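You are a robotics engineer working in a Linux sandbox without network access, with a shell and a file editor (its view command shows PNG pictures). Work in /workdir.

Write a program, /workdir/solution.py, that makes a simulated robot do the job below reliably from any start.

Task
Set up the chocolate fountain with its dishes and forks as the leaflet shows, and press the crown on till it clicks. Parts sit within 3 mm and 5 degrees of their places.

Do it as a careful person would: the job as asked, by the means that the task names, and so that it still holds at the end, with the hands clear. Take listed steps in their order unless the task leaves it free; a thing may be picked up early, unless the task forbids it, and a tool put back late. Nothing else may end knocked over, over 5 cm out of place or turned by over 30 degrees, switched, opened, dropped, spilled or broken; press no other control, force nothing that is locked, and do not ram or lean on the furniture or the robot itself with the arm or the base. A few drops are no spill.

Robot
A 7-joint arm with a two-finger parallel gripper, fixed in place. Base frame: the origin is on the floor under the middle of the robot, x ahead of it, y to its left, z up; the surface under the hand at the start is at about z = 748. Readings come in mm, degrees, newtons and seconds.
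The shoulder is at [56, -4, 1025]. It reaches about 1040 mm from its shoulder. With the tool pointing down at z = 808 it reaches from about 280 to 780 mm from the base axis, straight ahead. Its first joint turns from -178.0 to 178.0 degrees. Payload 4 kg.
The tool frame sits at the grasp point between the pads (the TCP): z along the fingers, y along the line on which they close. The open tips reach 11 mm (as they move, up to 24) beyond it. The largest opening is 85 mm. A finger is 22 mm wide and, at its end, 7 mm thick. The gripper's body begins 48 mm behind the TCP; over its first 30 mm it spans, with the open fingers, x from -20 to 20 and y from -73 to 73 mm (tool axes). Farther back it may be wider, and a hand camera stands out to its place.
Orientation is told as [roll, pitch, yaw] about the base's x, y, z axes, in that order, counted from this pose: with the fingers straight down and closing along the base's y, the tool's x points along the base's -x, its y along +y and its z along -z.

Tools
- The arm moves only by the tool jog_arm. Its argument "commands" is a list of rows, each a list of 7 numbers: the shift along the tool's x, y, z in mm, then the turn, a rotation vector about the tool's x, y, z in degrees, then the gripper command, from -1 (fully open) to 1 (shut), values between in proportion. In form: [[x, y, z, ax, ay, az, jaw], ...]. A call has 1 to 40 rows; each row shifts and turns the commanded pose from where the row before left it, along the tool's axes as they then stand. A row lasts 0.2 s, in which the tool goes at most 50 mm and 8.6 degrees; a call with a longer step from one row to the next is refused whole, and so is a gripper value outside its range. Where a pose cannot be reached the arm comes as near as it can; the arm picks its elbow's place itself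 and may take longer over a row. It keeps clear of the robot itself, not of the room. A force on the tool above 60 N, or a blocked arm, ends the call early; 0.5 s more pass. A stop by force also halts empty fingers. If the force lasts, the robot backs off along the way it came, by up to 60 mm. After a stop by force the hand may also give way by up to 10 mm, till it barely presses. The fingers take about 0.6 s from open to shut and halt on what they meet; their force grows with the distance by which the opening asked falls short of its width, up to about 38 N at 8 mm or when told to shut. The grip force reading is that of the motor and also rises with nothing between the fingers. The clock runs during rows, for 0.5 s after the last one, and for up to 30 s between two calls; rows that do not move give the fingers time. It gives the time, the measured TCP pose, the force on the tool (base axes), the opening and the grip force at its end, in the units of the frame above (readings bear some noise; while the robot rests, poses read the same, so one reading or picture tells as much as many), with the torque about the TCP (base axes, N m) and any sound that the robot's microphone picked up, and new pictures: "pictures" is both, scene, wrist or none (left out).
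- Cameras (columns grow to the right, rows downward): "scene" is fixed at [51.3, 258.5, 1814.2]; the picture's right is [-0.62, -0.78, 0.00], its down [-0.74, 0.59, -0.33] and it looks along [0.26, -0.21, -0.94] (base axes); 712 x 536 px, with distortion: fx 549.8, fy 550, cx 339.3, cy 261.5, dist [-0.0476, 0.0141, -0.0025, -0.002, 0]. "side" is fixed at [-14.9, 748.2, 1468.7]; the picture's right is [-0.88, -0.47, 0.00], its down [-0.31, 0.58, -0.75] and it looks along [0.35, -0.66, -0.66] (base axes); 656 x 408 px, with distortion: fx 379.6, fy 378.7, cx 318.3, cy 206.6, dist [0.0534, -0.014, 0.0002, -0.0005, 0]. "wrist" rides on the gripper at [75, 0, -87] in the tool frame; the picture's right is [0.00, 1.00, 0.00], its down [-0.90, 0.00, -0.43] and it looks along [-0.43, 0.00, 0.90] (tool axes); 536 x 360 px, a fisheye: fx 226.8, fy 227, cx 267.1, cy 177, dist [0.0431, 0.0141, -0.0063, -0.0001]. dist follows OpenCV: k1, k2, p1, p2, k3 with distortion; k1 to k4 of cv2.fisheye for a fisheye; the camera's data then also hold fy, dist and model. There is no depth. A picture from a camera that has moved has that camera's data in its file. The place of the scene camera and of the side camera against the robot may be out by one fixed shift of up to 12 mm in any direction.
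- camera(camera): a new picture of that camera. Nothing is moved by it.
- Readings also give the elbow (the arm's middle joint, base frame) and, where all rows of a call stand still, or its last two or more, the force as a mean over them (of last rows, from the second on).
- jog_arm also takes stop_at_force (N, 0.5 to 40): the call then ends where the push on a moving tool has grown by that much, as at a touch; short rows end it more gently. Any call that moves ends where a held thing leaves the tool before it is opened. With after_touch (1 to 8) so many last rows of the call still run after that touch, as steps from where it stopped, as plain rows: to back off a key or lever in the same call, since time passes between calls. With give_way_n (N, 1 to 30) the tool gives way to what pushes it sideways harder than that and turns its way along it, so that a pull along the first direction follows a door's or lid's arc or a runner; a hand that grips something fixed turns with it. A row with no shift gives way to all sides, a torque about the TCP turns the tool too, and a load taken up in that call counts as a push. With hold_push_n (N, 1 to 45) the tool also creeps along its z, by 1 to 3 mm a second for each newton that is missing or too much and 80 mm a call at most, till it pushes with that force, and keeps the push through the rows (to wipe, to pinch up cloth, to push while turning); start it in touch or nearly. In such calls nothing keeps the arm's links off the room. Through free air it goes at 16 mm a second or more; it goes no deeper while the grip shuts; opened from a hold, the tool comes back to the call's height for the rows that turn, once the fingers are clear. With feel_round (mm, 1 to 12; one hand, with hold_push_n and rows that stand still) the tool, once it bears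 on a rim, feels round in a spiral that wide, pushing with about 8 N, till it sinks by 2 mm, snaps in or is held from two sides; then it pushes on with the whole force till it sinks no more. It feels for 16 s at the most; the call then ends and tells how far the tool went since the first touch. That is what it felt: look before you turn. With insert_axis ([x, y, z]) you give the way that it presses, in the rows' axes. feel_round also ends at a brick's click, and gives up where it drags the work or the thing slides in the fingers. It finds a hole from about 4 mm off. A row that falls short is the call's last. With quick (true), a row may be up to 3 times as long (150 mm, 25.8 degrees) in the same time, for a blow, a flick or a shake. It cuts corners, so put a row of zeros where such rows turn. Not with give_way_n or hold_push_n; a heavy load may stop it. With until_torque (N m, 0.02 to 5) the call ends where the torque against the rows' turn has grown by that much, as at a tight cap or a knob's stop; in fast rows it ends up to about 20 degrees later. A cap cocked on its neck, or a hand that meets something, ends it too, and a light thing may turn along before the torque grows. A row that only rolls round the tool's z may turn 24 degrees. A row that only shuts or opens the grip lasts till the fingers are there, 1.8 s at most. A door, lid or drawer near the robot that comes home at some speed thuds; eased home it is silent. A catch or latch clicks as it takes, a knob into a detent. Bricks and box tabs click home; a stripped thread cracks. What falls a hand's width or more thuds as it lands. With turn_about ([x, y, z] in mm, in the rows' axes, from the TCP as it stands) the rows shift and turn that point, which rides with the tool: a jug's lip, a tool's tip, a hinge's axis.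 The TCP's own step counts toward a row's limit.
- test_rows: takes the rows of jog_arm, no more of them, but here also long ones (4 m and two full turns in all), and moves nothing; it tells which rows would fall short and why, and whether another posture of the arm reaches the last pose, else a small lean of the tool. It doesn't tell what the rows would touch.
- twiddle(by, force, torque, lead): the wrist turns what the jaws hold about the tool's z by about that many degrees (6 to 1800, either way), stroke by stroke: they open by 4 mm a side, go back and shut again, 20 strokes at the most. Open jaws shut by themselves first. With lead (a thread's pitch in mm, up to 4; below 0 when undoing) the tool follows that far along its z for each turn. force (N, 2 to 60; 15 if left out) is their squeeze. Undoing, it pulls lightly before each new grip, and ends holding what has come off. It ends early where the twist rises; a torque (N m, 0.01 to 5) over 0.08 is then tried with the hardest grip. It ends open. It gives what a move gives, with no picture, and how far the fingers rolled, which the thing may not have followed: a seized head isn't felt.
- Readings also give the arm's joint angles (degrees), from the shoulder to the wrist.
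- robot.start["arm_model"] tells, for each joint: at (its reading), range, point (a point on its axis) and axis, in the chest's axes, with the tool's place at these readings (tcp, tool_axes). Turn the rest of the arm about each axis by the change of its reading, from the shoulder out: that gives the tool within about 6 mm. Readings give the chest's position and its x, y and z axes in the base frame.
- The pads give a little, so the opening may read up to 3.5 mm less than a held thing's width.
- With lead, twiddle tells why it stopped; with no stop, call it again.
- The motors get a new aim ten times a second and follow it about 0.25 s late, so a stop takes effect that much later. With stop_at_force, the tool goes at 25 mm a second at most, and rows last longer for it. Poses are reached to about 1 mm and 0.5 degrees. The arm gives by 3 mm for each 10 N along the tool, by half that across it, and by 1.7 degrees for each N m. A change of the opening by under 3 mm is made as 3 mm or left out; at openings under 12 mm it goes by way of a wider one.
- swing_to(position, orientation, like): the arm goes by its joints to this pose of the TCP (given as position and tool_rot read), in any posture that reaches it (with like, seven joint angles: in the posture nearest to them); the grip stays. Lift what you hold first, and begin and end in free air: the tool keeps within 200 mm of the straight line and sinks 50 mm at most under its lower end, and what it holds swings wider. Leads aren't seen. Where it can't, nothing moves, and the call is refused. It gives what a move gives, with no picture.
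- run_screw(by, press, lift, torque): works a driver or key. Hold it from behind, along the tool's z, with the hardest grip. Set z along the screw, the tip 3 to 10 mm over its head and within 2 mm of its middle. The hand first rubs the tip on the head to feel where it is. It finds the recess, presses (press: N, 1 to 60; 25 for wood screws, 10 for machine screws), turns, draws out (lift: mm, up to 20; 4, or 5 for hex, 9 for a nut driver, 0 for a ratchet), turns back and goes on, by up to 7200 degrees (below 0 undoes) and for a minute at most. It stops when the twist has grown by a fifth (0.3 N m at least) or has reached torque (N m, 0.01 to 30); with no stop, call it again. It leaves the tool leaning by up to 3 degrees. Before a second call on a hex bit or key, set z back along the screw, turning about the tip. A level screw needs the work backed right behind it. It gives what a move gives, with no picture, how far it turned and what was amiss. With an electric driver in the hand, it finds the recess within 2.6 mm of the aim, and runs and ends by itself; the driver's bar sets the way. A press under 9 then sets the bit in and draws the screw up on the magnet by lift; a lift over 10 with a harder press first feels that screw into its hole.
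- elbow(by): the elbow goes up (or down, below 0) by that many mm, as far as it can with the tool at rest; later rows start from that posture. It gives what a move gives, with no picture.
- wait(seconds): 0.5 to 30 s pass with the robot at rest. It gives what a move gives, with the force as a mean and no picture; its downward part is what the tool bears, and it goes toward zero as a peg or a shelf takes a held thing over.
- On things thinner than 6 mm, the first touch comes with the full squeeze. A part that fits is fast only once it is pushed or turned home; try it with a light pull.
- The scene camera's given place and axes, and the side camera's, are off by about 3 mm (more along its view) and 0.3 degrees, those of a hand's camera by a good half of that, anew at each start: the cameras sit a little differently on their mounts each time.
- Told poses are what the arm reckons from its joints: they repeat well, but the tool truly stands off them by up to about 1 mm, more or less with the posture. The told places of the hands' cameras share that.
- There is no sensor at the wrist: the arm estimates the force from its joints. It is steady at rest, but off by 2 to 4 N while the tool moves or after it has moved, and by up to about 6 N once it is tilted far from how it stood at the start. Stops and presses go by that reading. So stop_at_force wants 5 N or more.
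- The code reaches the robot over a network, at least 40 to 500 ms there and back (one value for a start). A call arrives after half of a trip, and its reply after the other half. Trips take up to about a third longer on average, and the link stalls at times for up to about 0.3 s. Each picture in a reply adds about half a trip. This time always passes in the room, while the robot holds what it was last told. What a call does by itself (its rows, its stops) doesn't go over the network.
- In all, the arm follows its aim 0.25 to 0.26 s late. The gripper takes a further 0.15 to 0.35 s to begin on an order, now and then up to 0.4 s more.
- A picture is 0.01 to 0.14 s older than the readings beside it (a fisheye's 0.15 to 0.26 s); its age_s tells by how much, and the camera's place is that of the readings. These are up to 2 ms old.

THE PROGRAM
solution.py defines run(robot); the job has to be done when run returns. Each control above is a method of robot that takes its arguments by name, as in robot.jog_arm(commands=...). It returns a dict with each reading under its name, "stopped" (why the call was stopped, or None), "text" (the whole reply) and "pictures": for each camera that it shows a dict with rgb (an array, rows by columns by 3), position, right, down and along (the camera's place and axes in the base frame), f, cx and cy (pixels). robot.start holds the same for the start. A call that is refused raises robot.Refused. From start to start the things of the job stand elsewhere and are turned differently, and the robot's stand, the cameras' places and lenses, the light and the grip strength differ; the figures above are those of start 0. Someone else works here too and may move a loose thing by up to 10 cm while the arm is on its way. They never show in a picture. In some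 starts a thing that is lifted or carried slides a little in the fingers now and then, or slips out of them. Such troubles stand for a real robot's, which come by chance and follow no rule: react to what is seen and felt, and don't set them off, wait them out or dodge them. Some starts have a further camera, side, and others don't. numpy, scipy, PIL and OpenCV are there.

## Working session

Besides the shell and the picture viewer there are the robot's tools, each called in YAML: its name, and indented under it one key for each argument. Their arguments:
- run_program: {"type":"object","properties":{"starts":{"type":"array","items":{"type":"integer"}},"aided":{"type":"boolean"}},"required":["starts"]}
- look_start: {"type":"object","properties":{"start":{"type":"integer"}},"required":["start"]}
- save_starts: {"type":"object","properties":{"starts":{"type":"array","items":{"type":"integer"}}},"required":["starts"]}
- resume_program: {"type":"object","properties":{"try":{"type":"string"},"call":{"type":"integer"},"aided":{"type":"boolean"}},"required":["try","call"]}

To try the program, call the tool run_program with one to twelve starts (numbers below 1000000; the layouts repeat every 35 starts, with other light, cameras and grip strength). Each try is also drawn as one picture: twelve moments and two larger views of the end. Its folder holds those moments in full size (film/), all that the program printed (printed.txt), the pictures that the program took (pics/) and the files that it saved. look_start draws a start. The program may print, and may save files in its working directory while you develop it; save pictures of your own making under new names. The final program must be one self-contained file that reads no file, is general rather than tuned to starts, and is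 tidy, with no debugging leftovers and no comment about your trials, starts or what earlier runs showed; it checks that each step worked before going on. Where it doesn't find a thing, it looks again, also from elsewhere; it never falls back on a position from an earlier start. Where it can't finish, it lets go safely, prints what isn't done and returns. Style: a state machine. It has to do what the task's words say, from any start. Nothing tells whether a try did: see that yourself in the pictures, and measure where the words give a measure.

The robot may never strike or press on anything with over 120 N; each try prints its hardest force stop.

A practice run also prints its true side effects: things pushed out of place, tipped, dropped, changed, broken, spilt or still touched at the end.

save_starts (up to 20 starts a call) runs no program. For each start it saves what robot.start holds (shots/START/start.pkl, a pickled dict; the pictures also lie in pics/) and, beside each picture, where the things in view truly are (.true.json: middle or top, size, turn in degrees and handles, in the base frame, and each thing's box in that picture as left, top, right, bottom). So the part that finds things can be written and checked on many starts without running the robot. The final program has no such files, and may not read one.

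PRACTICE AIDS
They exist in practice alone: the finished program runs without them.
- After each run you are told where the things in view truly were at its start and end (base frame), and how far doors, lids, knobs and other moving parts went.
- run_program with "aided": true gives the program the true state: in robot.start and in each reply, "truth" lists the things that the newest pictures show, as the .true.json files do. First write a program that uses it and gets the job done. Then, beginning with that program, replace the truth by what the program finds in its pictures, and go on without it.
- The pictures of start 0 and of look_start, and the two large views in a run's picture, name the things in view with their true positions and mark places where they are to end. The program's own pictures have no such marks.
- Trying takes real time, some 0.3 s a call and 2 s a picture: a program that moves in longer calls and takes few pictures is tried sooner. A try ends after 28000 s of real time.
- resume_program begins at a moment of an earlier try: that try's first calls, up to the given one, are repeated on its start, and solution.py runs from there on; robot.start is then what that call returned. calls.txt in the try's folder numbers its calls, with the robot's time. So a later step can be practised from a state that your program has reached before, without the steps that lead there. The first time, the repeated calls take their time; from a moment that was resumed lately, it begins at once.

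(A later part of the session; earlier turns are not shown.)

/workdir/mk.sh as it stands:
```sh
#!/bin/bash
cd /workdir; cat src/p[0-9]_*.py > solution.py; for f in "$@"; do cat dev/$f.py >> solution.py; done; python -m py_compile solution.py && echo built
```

```bash
cd /workdir && cat src/p3_vision.py; cat dev/lib.py dev/trace.py dev/drop.py
```

```text
# ---------------------------------------------------------------- seeing

class View:
    """A wrist picture with its camera, its edges and a mask of where the room shows in it."""

    DIRECTIONS = 12

    def __init__(self, picture, tool, opening, mount):
        self.tool, self.opening = tool, opening
        left, _, right = np.linalg.svd(np.array([picture["right"], picture["down"], picture["along"]]).T)
        self.told = Pose(np.array(picture["position"], float), left @ right)
        self.focal = np.array([picture["f"], picture.get("fy", picture["f"])])
        self.centre = np.array([picture["cx"], picture["cy"]])
        self.distortion = np.array(picture["dist"], float)
        self.rgb = cv2.GaussianBlur(picture["rgb"].astype(np.float32), (0, 0), 0.7)
        self.size = np.array(self.rgb.shape[1::-1])
        red, green, blue = np.moveaxis(self.rgb / 255, 2, 0)
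        channels = np.dstack([(red + green + blue) / 3, red - green, blue - (red + green) / 2])
        gain = 0.5 / np.sqrt(cv2.GaussianBlur(channels[..., 0], (0, 0), 5)[..., None] + 0.03)
        self.slope_x = gain * cv2.Scharr(channels, -1, 1, 0, scale=1 / 32)
        self.slope_y = gain * cv2.Scharr(channels, -1, 0, 1, scale=1 / 32)
        self.hsv = cv2.cvtColor(self.rgb / 255, cv2.COLOR_RGB2HSV)
        self.edge_maps, self.tint_maps = None, {}
        self.remount(mount)

    def remount(self, mount):
        """Corrects the camera's told place by the mount's shift and turn, and masks the hand."""
        self.camera = self.told.carrying(Pose(mount[:3], rotation(mount[3:])))
        self.mask = np.zeros(self.rgb.shape[:2], np.uint8)
        cv2.circle(self.mask, self.centre.astype(int).tolist(), int(self.size[0] * 0.47), 1, -1)
        self.mask[:3] = self.mask[-3:] = 0
        for block in hand_blocks(self.opening):
            self.cover(self.tool.world((block[:, None] + block).reshape(-1, 3) / 2))

    def cover(self, points):
        """Masks a convex thing that stands in the way."""
        outline = cv2.convexHull(self.project(points).round().astype(np.int32))
        cv2.fillConvexPoly(self.mask, outline, 0)
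        cv2.polylines(self.mask, [outline], True, 0, 2)

    def behind(self, solids):
        """This view with the solids masked, for looking at what lies round them."""
        view = copy.copy(self)
        view.mask, view.edge_maps, view.tint_maps = self.mask.copy(), None, {}
        for shape, pose in solids:
            view.cover(pose.world(shape.hull))
        return view

    def project(self, points, camera=None):
        local = (camera or self.camera).local(points)
        off_axis = np.hypot(local[..., 0], local[..., 1]) + 1e-9
        angle = np.minimum(np.arctan2(off_axis, local[..., 2]), 1.6)
        scale = angle * np.polyval([*self.distortion[::-1], 1], angle * angle) / off_axis
        return local[..., :2] * scale[..., None] * self.focal + self.centre

    def point_at_height(self, pixel, z):
        flat = (pixel - self.centre) / self.focal
        radius = np.linalg.norm(flat) + 1e-9
        angles = np.linspace(0, 1.5, 200)
        angle = np.interp(radius, angles * np.polyval([*self.distortion[::-1], 1], angles ** 2), angles)
        ray = self.camera.turn @ [*(flat / radius * np.sin(angle)), np.cos(angle)]
        return self.camera.origin + ray * (z - self.camera.origin[2]) / min(ray[2], -0.05)

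    def cells(self, pixels):
        cells = np.clip(np.rint(pixels).astype(int), 0, self.size - 1)
        return cells[..., 1], cells[..., 0]

    def shows(self, pixels):
        return self.mask[self.cells(pixels)] > 0

    def outline(self, shape, pose):
        """Points of the shape's edges, with their pixels, their normals in the picture and weights."""
        points, directions, weights = shape.contours(pose.local(self.camera.origin))
        points, directions = pose.world(points), directions @ pose.turn.T
        pixels = self.project(points)
        along = self.project(points + 0.1 * directions) - pixels
        weights = weights * np.linalg.norm(np.cross(directions, unit(points - self.camera.origin)), axis=1)
        return points, pixels, unit(along[:, ::-1] * [1, -1]), weights

    @staticmethod
    def plainness(contrast):
        contrast = np.maximum(contrast - 0.003, 0)
        return contrast / (contrast + 0.012)

    def edges_across(self, pixels, normals, reach):
        """Offsets along the normals, and for each pixel how plain an edge lies at each offset."""
        offsets = np.arange(-reach, reach + 0.01, 0.25)
        spots = (pixels[:, None] + normals[:, None] * offsets[:, None]).astype(np.float32)
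        dx, dy = (cv2.remap(slope, spots, None, cv2.INTER_CUBIC) for slope in (self.slope_x, self.slope_y))
        nx, ny = normals[:, 0, None, None], normals[:, 1, None, None]
        step, skew = np.linalg.norm(dx * nx + dy * ny, axis=2), np.linalg.norm(dy * nx - dx * ny, axis=2)
        peak = (step >= np.roll(step, 1, 1)) & (step > np.roll(step, -1, 1)) & self.shows(spots)
        peak[:, [0, -1]] = False
        return offsets, peak * self.plainness(step - 1.3 * skew)

    def tinted(self, tint):
        if tint not in self.tint_maps:
            self.tint_maps[tint] = np.where(self.mask > 0, tint.likeness(self.hsv), 0.6)
        return self.tint_maps[tint]

    def nearby_edges(self):
        """For each direction of the normal, a map of how plain an edge lies within two pixels."""
        if self.edge_maps is None:
            xx, yy = (self.slope_x ** 2).sum(2), (self.slope_y ** 2).sum(2)
            xy = (self.slope_x * self.slope_y).sum(2)
            angle, contrast = np.arctan2(2 * xy, xx - yy) / 2, np.sqrt(np.hypot(xx - yy, 2 * xy))
            rows, columns = np.indices(angle.shape, np.float32)
            ahead, behind = (cv2.remap(contrast, columns + sign * np.cos(angle), rows + sign * np.sin(angle),
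                                       cv2.INTER_LINEAR) for sign in (1, -1))
            edges = self.plainness(contrast) * (contrast >= np.maximum(ahead, behind)) * self.mask
            maps = []
            for direction in np.arange(self.DIRECTIONS) * np.pi / self.DIRECTIONS:
                aligned = edges * np.clip(6 * np.abs(np.cos(angle - direction)) - 5, 0, 1).astype(np.float32)
                near = np.maximum(cv2.dilate(aligned, np.ones((3, 3))), 0.6 * cv2.dilate(aligned, np.ones((5, 5))))
                maps.append(np.where(self.mask > 0, near, UNSEEN))
            self.edge_maps = np.array(maps, np.float32)
        return self.edge_maps


UNSEEN = 0.25
RANDOM = np.random.default_rng(0)


def edge_rates(view, points, pixels, normals, pivot, freedom):
    """How many pixels each edge moves along its normal for each row of `freedom`."""
    shifts = freedom[:, None, :3] + np.cross(np.radians(freedom[:, None, 3:]), points - pivot)
    return ((view.project(points + 0.01 * shifts) - pixels) * normals).sum(2).T * 100


def blurred(edges, width):
    """Spreads each edge over about `width` pixels to either side."""
    spread = edges.copy()
    for shift in range(1, int(9 * width)):
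        weight = np.exp(-0.5 * (shift / 4 / width) ** 2)
        spread[:, shift:] = np.maximum(spread[:, shift:], weight * edges[:, :-shift])
        spread[:, :-shift] = np.maximum(spread[:, :-shift], weight * edges[:, shift:])
    return spread


def agreement(shape, pose, views):
    """The share of the shape's edges that the views confirm, from 0 to 1."""
    scores = []
    for view in views:
        points, pixels, normals, weights = view.outline(shape, pose)
        offsets, edges = view.edges_across(pixels, normals, 2.5)
        tolerance = np.maximum(0.8, 0.55 * view.focal[0] / np.linalg.norm(points - view.camera.origin, axis=1))
        found = (edges * np.exp(-0.5 * (offsets / tolerance[:, None]) ** 2)).max(1)
        shown = view.shows(pixels)
        weights = np.where(shown, weights, 0.15 * weights)
        scores.append((weights @ np.where(shown, found, UNSEEN), weights.sum()))
    return float(np.divide(*np.sum(scores, 0)))


def fit(shape, pose, views, freedom, pivot=None):
    """The pose near the given one at which the shape's edges lie best on those of the views.

    Each row of `freedom` is a shift and a turn by which the pose is likely to be off.
    """
    local_pivot = shape.middle if pivot is None else pivot
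    total = np.zeros(len(freedom))
    for spread, width in ((1.0, 1.3), (0.5, 0.9), (0.2, 0.6)):
        pivot = pose.world(local_pivot)
        tables = []
        for view in views:
            points, pixels, normals, weights = view.outline(shape, pose)
            offsets, edges = view.edges_across(pixels, normals, 12)
            edges = np.where(view.shows(pixels)[:, None], blurred(edges, width), 0)
            tables.append((edge_rates(view, points, pixels, normals, pivot, freedom), edges * weights[:, None],
                           weights * view.shows(pixels)))
        rates, edges, weights = (np.concatenate(column) for column in zip(*tables))
        best, cloud = np.zeros(len(freedom)), spread * np.eye(len(freedom))
        for count in (900, 300, 300, 200):
            trials = best + RANDOM.normal(size=(count, len(freedom))) @ cloud
            trials[0] = best
            cells = np.clip(np.rint((trials @ rates.T - offsets[0]) * 4).astype(int), 0, len(offsets) - 1)
            scores = edges[np.arange(len(edges)), cells].sum(1) / (weights.sum() + 1e-9)
            scores -= 0.006 * ((total + trials) ** 2).sum(1)
            elite = trials[np.argsort(-scores)[:16]]
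            best, cloud = elite[0], 0.8 * np.linalg.cholesky(np.cov(elite.T) + 1e-6 * np.eye(len(freedom))).T
        total += best
        pose = pose.moved(best @ freedom, pivot)
    for _ in range(2):
        pivot = pose.world(local_pivot)
        matches = [(view, *matched_edges(view, shape, pose)) for view in views]
        rates = np.vstack([edge_rates(view, *match[:3], pivot, freedom) for view, *match in matches])
        step = weighted_step(rates, *(np.concatenate([match[i] for match in matches]) for i in (4, 5)), total)
        total += step
        pose = pose.moved(step @ freedom, pivot)
    return pose


def matched_edges(view, shape, pose):
    """The shape's edge points, their pixels and normals, how far off the picture's edges lie, and weights."""
    points, pixels, normals, _ = view.outline(shape, pose)
    offsets, edges = view.edges_across(pixels, normals, 2.5)
    edges = edges / (1 + (offsets / 0.7) ** 2)
    return points, pixels, normals, offsets[edges.argmax(1)], edges.max(1) * view.shows(pixels)


def weighted_step(rates, misses, weights, so_far):
    """A least-squares step that is drawn toward undoing `so_far`, all in units of the likely error."""
    weighted = rates.T * weights
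    return np.linalg.solve(weighted @ rates + np.eye(len(so_far)), weighted @ misses - so_far)


def loose(pose, shift, tilt):
    """Freedom to shift in every direction and to tilt the axis."""
    return np.vstack([shift * np.eye(3, 6), tilt * np.hstack([np.zeros((2, 3)), pose.turn[:, :2].T])])


def level(shift, rise, turn=0.0):
    """Freedom of a thing that stands upright."""
    return np.diag([shift, shift, rise, 0, 0, turn])[[0, 1, 2, 5] if turn else [0, 1, 2]]


TILE, TILE_STEP = 45.0, 3.0
TILE_SHIFTS = np.stack(np.meshgrid(*[np.arange(-21, 21.1, TILE_STEP)] * 2), -1).reshape(-1, 2)


def edge_scores(shape, pose, view):
    """How well the shape's edges are confirmed for each shift within a tile."""
    points, _, normals, weights = (column[::shape.thinning] for column in view.outline(shape, pose))
    bins = np.rint(np.arctan2(normals[:, 1], normals[:, 0]) / np.pi * view.DIRECTIONS).astype(int)
    return view.nearby_edges()[(bins % view.DIRECTIONS, *view.cells(slid(view, points)))] @ weights / weights.sum()


def colouring(part, pose, view, locate):
    """From 0.2 to 1: how much the picture has the part's colours where they should be."""
    found, total = 0.01, 0.01
    for tint, points, normals in part.patches:
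        facing = (unit(pose.local(view.camera.origin) - points) * normals).sum(1)
        shown = facing > 0.05
        found = found + view.tinted(tint)[view.cells(locate(view, pose.world(points[shown])))] @ facing[shown]
        total += facing[shown].sum()
    return np.clip(1.4 * found / total, 0.2, 1)


def ribbing(pose, view):
    """From 0.7 to 1.4: how much more plainly the auger's flights show than any pattern beside them."""
    axis = pose.world(np.outer(np.linspace(10, 112, 40), UP))
    aside = unit(np.cross(pose.axis, axis - view.camera.origin))
    along = unit(view.project(axis + pose.axis) - view.project(axis))
    pixels = view.project(axis + np.multiply.outer([-5, -2.5, 2.5, 5, -16, -13, 13, 16], aside))
    dx, dy = view.slope_x[view.cells(pixels)], view.slope_y[view.cells(pixels)]
    changes = np.linalg.norm([dx[:4] * along[:, :1] + dy[:4] * along[:, 1:], np.hypot(dx[4:], dy[4:])], axis=-1)
    inside, beside = np.where(view.shows(pixels).reshape(changes.shape), view.plainness(changes), 0.3).mean((1, 2))
    return np.clip(inside / (beside + 1e-9), 0.7, 1.4)


def likeness(part, pose, views):
    """How sure it is that the part is in this pose, from its edges and its looks."""
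    colours = np.mean([colouring(part, pose, view, View.project) for view in views])
    pattern = max(ribbing(pose, view) for view in views) if part.shape is AUGER else 1
    return agreement(part.shape, pose, views) * colours * pattern


def best_shift(pose, scores):
    return scores.max(), pose.shifted([*TILE_SHIFTS[scores.argmax()], 0])


def slid(view, points):
    """Pixels of the points for each shift within a tile."""
    pixels = view.project(points)
    rates = (view.project(points + np.eye(3)[:2, None]) - pixels).reshape(2, -1)
    return pixels + (TILE_SHIFTS @ rates).reshape(len(TILE_SHIFTS), len(points), 2)


def tiles(centre, reach):
    steps = np.arange(-np.ceil(reach / TILE - 0.5), reach / TILE + 0.5) * TILE
    return [centre + [x, y, 0] for x in steps for y in steps if np.hypot(x, y) < reach + 0.6 * TILE]


def distinct(shape, guesses, count):
    """The best few of the scored poses that differ from each other."""
    chosen = []
    for _, pose in sorted(guesses, key=lambda guess: -guess[0]):
        twins = [other for other in chosen if np.linalg.norm(pose.world(shape.middle) - other.world(shape.middle)) < 14]
        if len(twins) < 5 and all(np.abs(pose.turn - other.turn).max() > 0.12 or abs(pose.origin[2] - other.origin[2]) > 5
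                                  for other in twins):
            chosen.append(pose)
            if len(chosen) == count:
                break
    return chosen


def clearest(views, point, count):
    """The views that show the point best."""
    def drawback(view):
        pixel = view.project(point)
        hidden = 1 - view.shows(pixel + 18 * circle(1, 0, 8)[0][:, :2]).mean()
        return np.linalg.norm(point - view.camera.origin) + 0.8 * np.linalg.norm(pixel - view.centre) + 600 * hidden

    return sorted(views, key=drawback)[:count]
< truncated lines 295-353 >
...ss[0] > 0], 8):
        near = clearest(views, guess.world(part.shape.middle), 3)
        score, pose = measure(part, guess, near)
        shown = max(view.shows(view.outline(part.shape, pose)[1]).mean() for view in near)
        results.append((score * min(shown / 0.7, 1) * credit(part, pose), pose))
    return max(results, key=lambda result: result[0])


class Imprint:
    """The edges of a part just as they show once it is gripped, to tell later whether it has slid."""

    def __init__(self, shape, pose, view):
        eye = pose.local(view.camera.origin)
        points, directions, weights = shape.contours(eye)
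        _, pixels, normals, _ = view.outline(shape, pose)
        offsets, edges = view.edges_across(pixels, normals, 3.5)
        edges = edges * np.exp(-0.5 * (offsets / 2.5) ** 2)
        sideways = unit(np.cross(directions, points - eye))
        rates = ((view.project(pose.world(points + 0.1 * sideways)) - pixels) * normals).sum(1) * 10
        points = points + sideways * (offsets[edges.argmax(1)] / rates)[:, None]
        plain = edges.max(1) > 0.1
        self.edges = points[plain], directions[plain], (weights * edges.max(1))[plain]

    def contours(self, eye):
        return self.edges


def fit_held(part, shape, hold, view, shift, swing):
    """Fits a gripped part, which can only slide along the pads and swing between them."""
    pose, closing = view.tool.carrying(hold), view.tool.turn[:, 1]
    sideways, none = np.cross(pose.axis, closing), np.zeros(3)
    freedom = np.block([[shift * pose.axis, none], [0.7 * shift * sideways, none], [0.2 * closing, none],
                        [none, swing * closing], [none, 0.2 * swing * sideways]])
    pose = fit(shape, pose, [view], freedom, part.grip_band[1] * UP)
    return agreement(shape, pose, [view]), view.tool.relative(pose)


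def measure_held(part, imprint, hold, view):
    """The part's pose in the tool frame, allowing that it has slid or swung between the pads."""
    pivot = part.grip_band[1] * UP

    def merit(result):
        score, pose = result
        slid = np.linalg.norm(pose.world(pivot) - hold.world(pivot))
        return score - 0.003 * slid - 0.006 * min(angle_between(pose.axis, hold.axis), 10)

    steady = fit_held(part, imprint, hold, view, 0.4, 0.2 if part.shape.height > 50 else 0.7)
    guesses = [hold.moved(np.r_[-slide * hold.axis, 0, swing, 0], hold.world(pivot))
               for slide in (0, 5, 10, 16) for swing in (0, -7, 7, -18, 18)]
    best = max((fit_held(part, imprint, guess, view, 2.5, 3.5) for guess in guesses), key=merit)
    return best if merit(best) > steady[0] + 0.05 else steady


def drum_spots(view):
    """Where on the table the larger patches of the fountain base's dark red lie."""
    hue, saturation, value = np.moveaxis(view.hsv, 2, 0)
    red = (np.abs(wrapped(hue - 345)) < 20) & (saturation > 0.45) & (value > 0.08) & (view.mask > 0)
    _, _, stats, middles = cv2.connectedComponentsWithStats(red.astype(np.uint8))
    largest = [i for i in 1 + np.argsort(-stats[1:, cv2.CC_STAT_AREA])[:2] if stats[i, cv2.CC_STAT_AREA] > 150]
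    return [view.point_at_height(middles[i], TABLE_Z + 50) - 50 * UP for i in largest]


def search_tray(views, places, yaws):
    poses = [Pose(place, rotation([0, 0, yaw])) for place in places for yaw in yaws]
    guesses = [best_shift(pose, sum(edge_scores(TRAY, pose, view) for view in views)) for pose in poses]
    fits = [fit(TRAY, guess, views, level(3, 2, 1.5)) for guess in distinct(TRAY, guesses, 3)]
    return max([(agreement(TRAY, pose, views), pose) for pose in fits] + [(0, None)], key=lambda result: result[0])


def calibrate(views, trays):
    """The tray's pose and the camera mount's error, from views that each have the tray fitted."""
    tray_freedom, mount_freedom = level(5, 0.5, 2), np.array([2, 2, 4, 0.2, 0.2, 0.2])
    start, state = Pose(np.array([*trays[0].origin[:2], TABLE_Z]), trays[0].turn), np.zeros(10)

    def unpack(state):
        return start.moved(state[:4] @ tray_freedom, start.origin), state[4:] * mount_freedom

    def misses(state):
        tray, mount = unpack(state)
        return np.concatenate([
            ((targets - view.project(tray.world(points), view.told.carrying(Pose(mount[:3], rotation(mount[3:])))))
             * normals).sum(1) for view, points, targets, normals, _ in matches])

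    for _ in range(3):
        matches = []
        for view, tray in zip(views, trays):
            points, pixels, normals, offsets, weights = matched_edges(view, TRAY, tray)
            matches.append((view, tray.local(points), pixels + offsets[:, None] * normals, normals, weights))
        for _ in range(2):
            miss = misses(state)
            rates = np.column_stack([(miss - misses(state + nudge)) * 100 for nudge in np.eye(10) / 100])
            state = state + weighted_step(rates, miss, 0.3 * np.concatenate([match[4] for match in matches]), state)
        tray, mount = unpack(state)
        trays = [tray] * len(views)
        for view in views:
            view.remount(mount)
    return tray, mount

import pickle,glob,sys,time,json,os
import numpy as np
np.set_printoptions(precision=2,suppress=True,linewidth=170)
for _f in sorted(glob.glob('/workdir/src/p[0-9]_*.py')): exec(compile(open(_f).read(),_f,'exec'))
def loadviews(f,mount=np.zeros(6)):
    V=pickle.load(open(f,'rb')); out=[]
    for v in V:
        w=View(v['pic'],Pose(v['position'],v['axes']),v['opening'],mount); w.tag=v['tag']; w.truth={t['name']:t for t in v.get('truth') or []}; w.raw=v['pic']['rgb']; out.append(w)
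    return out
def logviews(f,mount=np.zeros(6)):
    out=[]
    for d in pickle.load(open(f,'rb')):
        if 'wrist' in (d.get('pictures') or {}):
            R=Rotation.from_euler('xyz',d['tool_rot'],degrees=True).as_matrix()@TOOL_AT_ZERO
            w=View(d['pictures']['wrist'],Pose(np.array(d['position']),R),d['opening'],mount); w.truth={t['name']:t for t in d.get('truth') or []}; w.raw=d['pictures']['wrist']['rgb']; out.append(w)
    return out
def overlay(v,items=(),sc=2,mask=False,box=None):
    im=cv2.resize(v.raw[:,:,::-1],None,fx=sc,fy=sc,interpolation=cv2.INTER_CUBIC)
    if mask:
        cs,_=cv2.findContours(cv2.resize(v.mask,None,fx=sc,fy=sc,interpolation=cv2.INTER_NEAREST),cv2.RETR_LIST,cv2.CHAIN_APPROX_NONE); cv2.drawContours(im,cs,-1,(255,0,255),1)
    for shape,pose in items:
        _,px,_,_=v.outline(shape,pose)
        for u in px[v.shows(px)]: cv2.circle(im,tuple(((u+.5)*sc-.5).round().astype(int).tolist()),1,(0,255,0),-1)
    if box is not None:
        (x,y),h=box; im=cv2.getRectSubPix(im,(int(2*h*sc),int(2*h*sc)),(float((x+.5)*sc),float((y+.5)*sc)))
    return im
def sheet(ims,cols,out='/workdir/v/m1.jpg',size=None):
    if size: ims=[cv2.resize(i,(size,size),interpolation=cv2.INTER_AREA) for i in ims]
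    ims=list(ims)
    while len(ims)%cols: ims.append(ims[0]*0)
    cv2.imwrite(out,np.vstack([np.hstack(ims[i:i+cols]) for i in range(0,len(ims),cols)]),[1,90])
def true_tray(t): 
    R=rotation([0,0,t['yaw']+90]); return Pose(np.array([*t['centre'][:2],748.])+R@[40,0,0],R)
def shape_of(n):
    if 'dish' in n: return DISH
    if 'fork' in n: return FORK
    for k,s in dict(basin=BASIN,auger=AUGER,tower=TOWER,crown=CROWN,large=LARGE_TIER,middle=MIDDLE_TIER,small=SMALL_TIER).items():
        if k in n: return s
def true_mid(n,p):
    "model point that the truth calls the centre"
    return p.world([0,0,{True:20.3}.get('dish' in n, 51 if 'fork' in n else shape_of(n).height/2)])
def tname(part,T):
    w=part.name.split(); return [n for n in T if all(x in n for x in w)][0]
def traceview(v):
    pic=dict(v['pic']); pic['rgb']=cv2.imdecode(pic['rgb'],1)
    w=View(pic,Pose(v['position'],v['axes']),v['opening'],v['mount']); w.raw=pic['rgb']; w.truth={t['name']:t for t in v.get('truth') or []}
    w.part=PART_NAMED.get(v['part']); w.hold=v['hold'] and Pose(*v['hold']); w.tray=v['tray'] and Pose(*v['tray']); w.tag=v['tag']
    w.loose={PART_NAMED[n]:Pose(*p) for n,p in v['loose'].items()}; w.placed={PART_NAMED[n]:Pose(*p) for n,p in v['placed'].items()}
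    return w
_cache={}
def rawviews(run):
    if run not in _cache: _cache[run]=pickle.load(open(glob.glob(f'/workdir/runs/{run}*/views.pkl')[0],'rb'))
    return _cache[run]
def tv(run,i): return traceview(rawviews(run)[i])


# ---- development tracing
import pickle as _pickle, time as _time, functools as _ft
np.set_printoptions(precision=1, suppress=True, linewidth=200)
_out = open("trace.txt", "w"); _views = []; _J = []; _calls = [0]; _truth = {}
def _log(*a): print(*a, file=_out, flush=True)
def _fmt(p):
    if p is None: return "None"
    t = _J[0].table.tray
    return f"{t.local(p.origin) + [0,0,t.origin[2]-748] if t else p.origin} tilt {p.tilt:.1f}"
def _true(part):
    for n, t in _truth.items():
        if all(w in n for w in part.name.split()): return t
def _err(part, p):
    t = _true(part)
    if t is None or p is None: return ""
    h = 20.3 if part.shape is DISH else 68 if part.shape is TOWER else part.shape.height / 2
    return f" ERR {p.world([0,0,h]) - t['centre']} truetilt {t['tilt']}"
def _wrap(owner, name, after):
    f = getattr(owner, name) if not isinstance(owner, dict) else owner[name]
    @_ft.wraps(f)
    def g(*a, **k):
        r = f(*a, **k); after(r, *a, **k); return r
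    if isinstance(owner, dict): owner[name] = g
    else: setattr(owner, name, g)
_init = Job.__init__
def _init2(self, robot):
    _J.append(self); _init(self, robot)
Job.__init__ = _init2
def _look(self):
    d = self.robot.camera(camera="wrist"); _calls[0] += 1; picture = d["pictures"]["wrist"]
    _truth.clear(); _truth.update({t["name"]: t for t in d.get("truth") or []})
    t = self.table
    _views.append(dict(tag=_calls[0], pic={k: (cv2.imencode(".png", v)[1] if k == "rgb" else v) for k, v in picture.items()}, truth=d.get("truth"), position=self.arm.pose.origin, axes=self.arm.pose.turn, opening=self.arm.opening,
        mount=self.mount, part=self.part and self.part.name, hold=self.hold and (self.hold.origin.copy(), self.hold.turn), tray=t.tray and (t.tray.origin, t.tray.turn),
        loose={p.name: (q.origin, q.turn) for p, q in t.loose.items()}, placed={p.name: (q.origin, q.turn) for p, q in t.placed.items()}))
    _log(f"  view {len(_views)-1} call {_calls[0]}")
    return View(picture, self.arm.pose, self.arm.opening, self.mount)
Job.look = _look
def _jog(r, self, rows, **o):
    _calls[0] += 1; d = self.reply
    extra = {k: v for k, v in d.items() if k not in ("stopped", "text", "time", "position", "tool_rot", "force", "ft_torque", "opening", "gripper_force", "joint angles", "elbow", "chest position", "chest axes", "pictures", "truth", "mean force", "stops so far", "joints allow a turn about the tool's z of") and not k.startswith("stopped in")}
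    if d["stopped"] or extra or o: _log(f"  jog {_calls[0]} {o} {_fmt(self.pose)} F {d['force']} w {d['opening']} {(d['stopped'] or '')[:60]} {extra or ''}")
_wrap(Arm, "jog", _jog)
def _swing(r, self, p): _calls[0] += 1; _log(f"  swing {_calls[0]} {r} {self.reply['joint angles']}")
_wrap(Arm, "swing", _swing)
_le = Arm.lift_elbow
def _le2(self):
    b = self.reply; _le(self)
    if self.reply is not b:
        _calls[0] += 1; _log(f"  elbow {_calls[0]} {b['joint angles']} -> {self.reply['joint angles']} dt {self.reply['time'] - b['time']:.1f} moved {np.array(self.reply['position']) - b['position']}")
Arm.lift_elbow = _le2
_wrap(Job, "seated", lambda r, self, part, v: _log(f"  seated {part.name} {likeness(part, r, v) if r else 0:.2f} {_fmt(r)}{_err(part, r)}"))
def _follow(r, self, poses, *a, **o):
    if not r and not self.reply["stopped"]: _log("  SHORT", _fmt(self.pose), "goal", _fmt(poses[-1]), self.reply["joint angles"], self.reply["text"].split("\n")[-1][:200])
_wrap(Arm, "follow", _follow)
_wrap(Arm, "grip", lambda r, self, w: w == 0 and _log("  grip", self.opening, self.reply["gripper_force"]))
for _s in State:
    if _s is not State.DONE:
        _wrap(Job, _s.name.lower(), lambda r, self, _s=_s: _log(f"{_s.name} {self.part.name if self.part else ''} -> {r.name} t={self.arm.reply['time']:.0f} call {_calls[0]} cpu {_time.process_time():.0f} J3 {self.arm.reply['joint angles'][2]}"))
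_depth = [0]
_pick_out = pick_out
def pick_out(part, *a):
    _depth[0] += 1; r = _pick_out(part, *a); _depth[0] -= 1
    (r[0] > 0.4 or not _J[0].part or part is _J[0].part) and _log(f"  search {part.name} {r[0]:.2f} {_fmt(r[1])}{_err(part, r[1])}"); return r
_wrap(globals(), "measure", lambda r, part, g, v: _depth[0] or _log(f"  measure {r[0]:.2f} {np.array([likeness(part, r[1], [x]) * 100 for x in v]).round()} {_fmt(r[1])}{_err(part, r[1])}"))
_wrap(globals(), "measure_held", lambda r, part, im, h, v: _log(f"  held {r[0]:.2f} foot change {h.local(r[1].origin)} swing {angle_between(h.axis, r[1].axis):.1f}{_err(part, v.tool.carrying(r[1]))}"))
def _tray(r, self, views):
    t = _truth.get("chocolate fountain base"); p = self.table.tray
    held = [] if self.hold is None else [(self.part.shape, views[0].tool.carrying(self.hold))]
    _log(f"  tray {r} {agreement(TRAY, p, [v.behind(held + self.table.assembled()) for v in views]):.2f} {p.origin} {azimuth(p.turn[:,0]):.1f}" + (f" ERR {p.world([-40,0,38]) - t['centre']}" if t else ""))
_wrap(Job, "update_tray", _tray)
_wrap(Job, "notice_moves", lambda r, self, v: r and _log("## neighbour moved"))
_wrap(globals(), "calibrate", lambda r, *a: _log("  mount", r[1].round(2).tolist()))
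_wrap(Planner, "taking", lambda r, self, part, av: _log("  plan", r, r and hand_angles(tool_for(self.table.loose[part], r.spin, part.hold(r.lean)).turn)))
_print = print
def print(*a, **k):
    if k: _print(*a, **k)
    else:
        _log("##", *a)
        if "is in place" not in a[0] and "has clicked" not in a[0]: _print(*a)
_run = run
def run(robot):
    try: _run(robot)
    finally: _pickle.dump(_views, open("views.pkl", "wb"))

# ---- development: lets parts fall on purpose, to practise the recovery
_armed = {}
_init3 = Job.__init__
def _init4(self, robot):
    _init3(self, robot)
    rng = np.random.default_rng(int(robot.start["pictures"]["wrist"]["rgb"].sum()) % 100000)
    for group in _GROUPS:
        _armed[PARTS[rng.choice(group)]] = rng.choice([0.0, rng.uniform(0.1, 0.8)])
    _log("## armed", {p.name: round(float(f), 2) for p, f in _armed.items()})
Job.__init__ = _init4
_GROUPS = [[0, 1, 2, 3, 4, 5, 6], [7, 8, 9, 10], [11, 12, 13, 14]]
_follow0 = Arm.follow
def _follow1(self, poses, *a, **o):
    job = _J[0]
    if job.hold is not None and job.part in _armed and len(poses) > 3:
        n = int(_armed.pop(job.part) * len(poses))
        if n: _follow0(self, poses[:n], *a, **o)
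        _print("DROP", job.part.name, _fmt(self.pose.carrying(job.hold))); _log("## DROP", job.part.name, _fmt(self.pose.carrying(job.hold)))
        self.grip(job.part.grip_width + 14); self.stay(4); self.grip(0); self.stay(4)
        return False
    return _follow0(self, poses, *a, **o)
Arm.follow = _follow1
```

```bash
cd /workdir && sed -n 293,356p src/p3_vision.py; for s in 126 129; do echo == $s; grep -n -A28 "DROP.*fork" runs/017_start$s/trace.txt | cut -c1-200 | grep -v "view" | head -30; done
```

```text
    return sorted(views, key=drawback)[:count]


def standing(part):
    """(support, tilt, direction) of a part that stands on the table or a mat, or leans over a mat's edge."""
    stances = [(TABLE_Z, 0, 0), (TABLE_Z + MAT_THICKNESS + 1, 0, 0)]
    if part.resting_tilt:
        stances += [(TABLE_Z, part.resting_tilt, direction) for direction in range(0, 360, 45)]
    return stances


def fallen(part):
    """(support, tilt, direction) of a part that has fallen over."""
    slender = part.shape.height > 2 * part.shape.radius
    stances = [] if slender else [(TABLE_Z + 7, 180, 0)]
    if part.shape.height > part.shape.radius:
        stances += [(TABLE_Z + 7, 88, direction) for direction in range(0, 360, 8 if slender else 20)]
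    return stances


def grounded(part, pose):
    """The pose at the very height of the table, a mat or a fork's tube, if the part stands on one."""
    supports = (MAT_THICKNESS + 3,) if part.shape is FORK else (0, MAT_THICKNESS)
    near = [TABLE_Z + support for support in supports if abs(pose.origin[2] - TABLE_Z - support) < 4]
    return pose.at_height(near[0]) if near and pose.tilt < 1 else pose


def measure(part, guess, views):
    """Fits the part near the guess, upright if it is nearly so; gives how sure that is, and the pose."""
    shape = part.shape
    pose = fit(shape, guess, views, loose(guess, 3, 6 if shape.height < 50 else 2.5))
    score = likeness(part, pose, views)
    if pose.tilt < 8:
        upright = fit(shape, Pose(pose.world(shape.middle) - shape.middle), views, level(1, 1.5))
        upright_score = likeness(part, upright, views)
        if upright_score > score - 0.04:
            return upright_score, upright
    return score, pose


def scan_parts(parts, views, places, stances):
    """Scored guesses for parts of one shape, over a tile round each place."""
    shape, guesses = parts[0].shape, {part: [] for part in parts}
    for place in places:
        near = clearest(views, place + shape.middle, 2)
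        for stance in stances:
            pose = shape.resting(place, *stance)
            edges = [edge_scores(shape, pose, view) for view in near]
            for part in parts:
                scores = np.mean([edge * colouring(part, pose, view, slid) for edge, view in zip(edges, near)], 0)
                guesses[part].append(best_shift(pose, scores * (1.06 if pose.tilt < 1 else 1)))
    return guesses


def pick_out(part, guesses, views, credit):
    """The score and pose of the best of the guesses; credit(part, pose) tells from 0 to 1 how credible a pose is."""
    ranked = sorted(guesses, key=lambda guess: -guess[0])[:200]
    ranked = [(score * credit(part, pose), pose) for score, pose in ranked]
    results = [(0, None)]
    for guess in distinct(part.shape, [guess for guess in ranked if guess[0] > 0], 8):
        near = clearest(views, guess.world(part.shape.middle), 3)
        score, pose = measure(part, guess, near)
        shown = max(view.shows(view.outline(part.shape, pose)[1]).mean() for view in near)
== 126
458:## DROP blue fork [  19.2 -242.9  246.4] tilt 0.2
459-  jog 502 {} [  18.2 -242.5  340.9] tilt 175.0 F [1.6, 0.5, 0.1] w 26.4  {'heard': 'thud'}
460-  grip 0.0 32.3
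461-## The blue fork has left the fingers.
462-CARRY blue fork -> FIND_PART t=810 call 506 cpu 104 J3 12.9
465-  measure 0.03 [3. 3.] [  20.  -238.7  245.8] tilt 0.0 ERR [-61.7 -51.5 276.8] truetilt 107
469-  search blue fork 0.05 [ 114.2 -254.3    1.3] tilt 0.0 ERR [15.7  4.5 32.3] truetilt 107
470-  search blue fork 0.55 [ 200.  -240.8    3.9] tilt 83.3 ERR [ 32.6  37.3 -10.1] truetilt 107
471-FIND_PART blue fork -> FIND_PART t=833 call 520 cpu 107 J3 13.0
474-  measure 0.62 [64. 61.] [ 198.8 -241.4   -1.5] tilt 79.1 ERR [ 32.1  36.8 -11.8] truetilt 107
475-FIND_PART blue fork -> TAKE t=842 call 525 cpu 107 J3 5.2
476-  plan None None
477-## The blue fork cannot be gripped where it lies.
478-TAKE blue fork -> FIND_PART t=842 call 525 cpu 108 J3 5.2
481-  measure 0.71 [70. 72.] [ 198.3 -241.7   -5.2] tilt 75.1 ERR [ 32.5  36.8 -12.1] truetilt 107
485-  search blue fork 0.07 [ -15.2 -251.4   11.5] tilt 0.0 ERR [-77.5 -85.3  42.5] truetilt 107
486-  search blue fork 0.58 [  46.3 -242.8   13. ] tilt 90.6 ERR [-3.9  0.  -7.5] truetilt 107
== 129
416:## DROP green fork [  15.6 -134.3  229.3] tilt 0.1
417-  jog 446 {} [  13.7 -134.1  325.7] tilt 175.1 F [0.9, -0.2, 0.9] w 26.4  {'heard': 'thud'}
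418-  grip 0.0 33.3
419-## The green fork has left the fingers.
420-CARRY green fork -> FIND_PART t=717 call 450 cpu 98 J3 -3.2
423-  measure 0.03 [2. 5.] [  12.8 -137.5  229.9] tilt 0.0 ERR [-56.9 -28.  274.9] truetilt 90
427-  search green fork 0.07 [ -48.2 -150.8   12. ] tilt 0.0 ERR [-90.7 -80.5  57. ] truetilt 90
428-  search green fork 0.59 [  20.4 -157.7    7.6] tilt 90.0 ERR [-0.8 -1.2  1.7] truetilt 90
429-FIND_PART green fork -> FIND_PART t=738 call 463 cpu 102 J3 -1.3
432-  measure 0.65 [68. 62.] [  20.3 -157.3    8.3] tilt 89.3 ERR [-1.3 -0.9  2.9] truetilt 90
433-FIND_PART green fork -> TAKE t=746 call 467 cpu 102 J3 -5.9
434-  plan None None
435-## The green fork cannot be gripped where it lies.
436-TAKE green fork -> FIND_PART t=746 call 467 cpu 103 J3 -5.9
439-  measure 0.66 [65. 68.] [  21.1 -157.1    8.4] tilt 90.1 ERR [-0.7 -0.4  2.3] truetilt 90
440-FIND_PART green fork -> TAKE t=752 call 471 cpu 104 J3 -6.0
441-  plan None None
442-## The green fork cannot be gripped where it lies.
443-TAKE green fork -> FIND_PART t=752 call 471 cpu 105 J3 -6.0
```

```bash
cd /workdir && grep -n -A45 "DROP.*dish" runs/017_start158/trace.txt | cut -c1-200 | head -60; ls runs/017_start158 runs/017_start158/film | head -40
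```

```text
340:## DROP marshmallow dish [-113.5  -60.9   72.5] tilt 0.3
341-  grip 0.0 32.1
342-## The marshmallow dish has left the fingers.
343-CARRY marshmallow dish -> FIND_PART t=609 call 360 cpu 102 J3 -19.2
344-  view 96 call 363
345-  view 97 call 365
346-  measure 0.03 [3. 3.] [-114.2  -61.2   70.2] tilt 0.0 ERR [-52.7 -34.2  55.5] truetilt 180
347-  view 98 call 367
348-  view 99 call 369
349-  view 100 call 371
350-  search marshmallow dish 0.12 [-154.7 -179.9    6.9] tilt 19.5 ERR [   2.6 -139.9   -9. ] truetilt 180
351-  search marshmallow dish 0.25 [-53.6 -74.9  54.5] tilt 178.4 ERR [-0.3 -0.4 -0.8] truetilt 180
352-  elbow 373 [96.4, 54.5, -20.2, 36.9, 18.9, 68.4, -6.7] -> [101.2, 53.3, -3.2, 37.1, 3.0, 67.6, -1.1] dt 1.5 moved [-0.6  0.2  0.8]
353-  view 101 call 374
354-  view 102 call 376
355-  view 103 call 378
356-  view 104 call 380
357-  view 105 call 382
358-  view 106 call 384
359-  elbow 386 [36.8, 20.0, 25.3, 95.1, -11.4, 55.2, 10.3] -> [36.8, 20.0, 25.3, 95.2, -11.4, 55.2, 10.3] dt 0.9 moved [0.  0.1 0. ]
360-  view 107 call 387
361-  search marshmallow dish 0.18 [-212.5 -403.     9.2] tilt 30.5 ERR [ 122.1 -355.1   -8.3] truetilt 180
362-  search marshmallow dish 0.29 [-54.4 -74.7  54.3] tilt 178.8 ERR [-1.3 -1.  -1. ] truetilt 180
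363-FIND_PART marshmallow dish -> FIND_PART t=643 call 387 cpu 118 J3 25.3
364-  view 108 call 390
365-  elbow 392 [82.4, 27.0, 27.0, 118.2, -15.1, 27.2, -12.4] -> [71.8, 25.7, 12.5, 117.8, 0.0, 26.3, -27.1] dt 1.5 moved [0.1 0.4 0.3]
366-  view 109 call 393
367-  measure 0.34 [36. 31.] [-54.1 -74.   54.5] tilt 176.5 ERR [-0.2 -1.2 -0.8] truetilt 180
368-  view 110 call 395
369-  view 111 call 397
370-  view 112 call 399
371-  search marshmallow dish 0.12 [-118.2    9.     5.8] tilt 25.6 ERR [-107.4   21.   -10.9] truetilt 180
372-  search marshmallow dish 0.24 [-62.4 -91.8  33.1] tilt 92.0 ERR [ 1.4  0.7 -2.6] truetilt 180
373-  view 113 call 401
374-  view 114 call 403
375-  view 115 call 405
376-  view 116 call 407
377-  view 117 call 409
378-  view 118 call 411
379-  view 119 call 413
380-  search marshmallow dish 0.17 [-212.3 -403.4    8.7] tilt 29.8 ERR [ 122.4 -355.1   -8.7] truetilt 180
381-  search marshmallow dish 0.26 [-60.2 -55.4  38.7] tilt 99.1 ERR [-1.1 -1.3  0.5] truetilt 180
382-FIND_PART marshmallow dish -> FIND_PART t=691 call 413 cpu 135 J3 12.5
383-  view 120 call 415
384-  view 121 call 417
385-  view 122 call 419
runs/017_start158:
calls.txt
film
film.png
pics
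printed.txt
solution.py
trace.txt
views.pkl

runs/017_start158/film:
00_0s.png
01_37s.png
02_112s.png
03_142s.png
04_197s.png
05_283s.png
06_397s.png
07_544s.png
08_750s.png
09_891s.png
10_1040s.png
11_1202s.png
```

```bash
cd /workdir && ./mk.sh trace
```

```text
built
```

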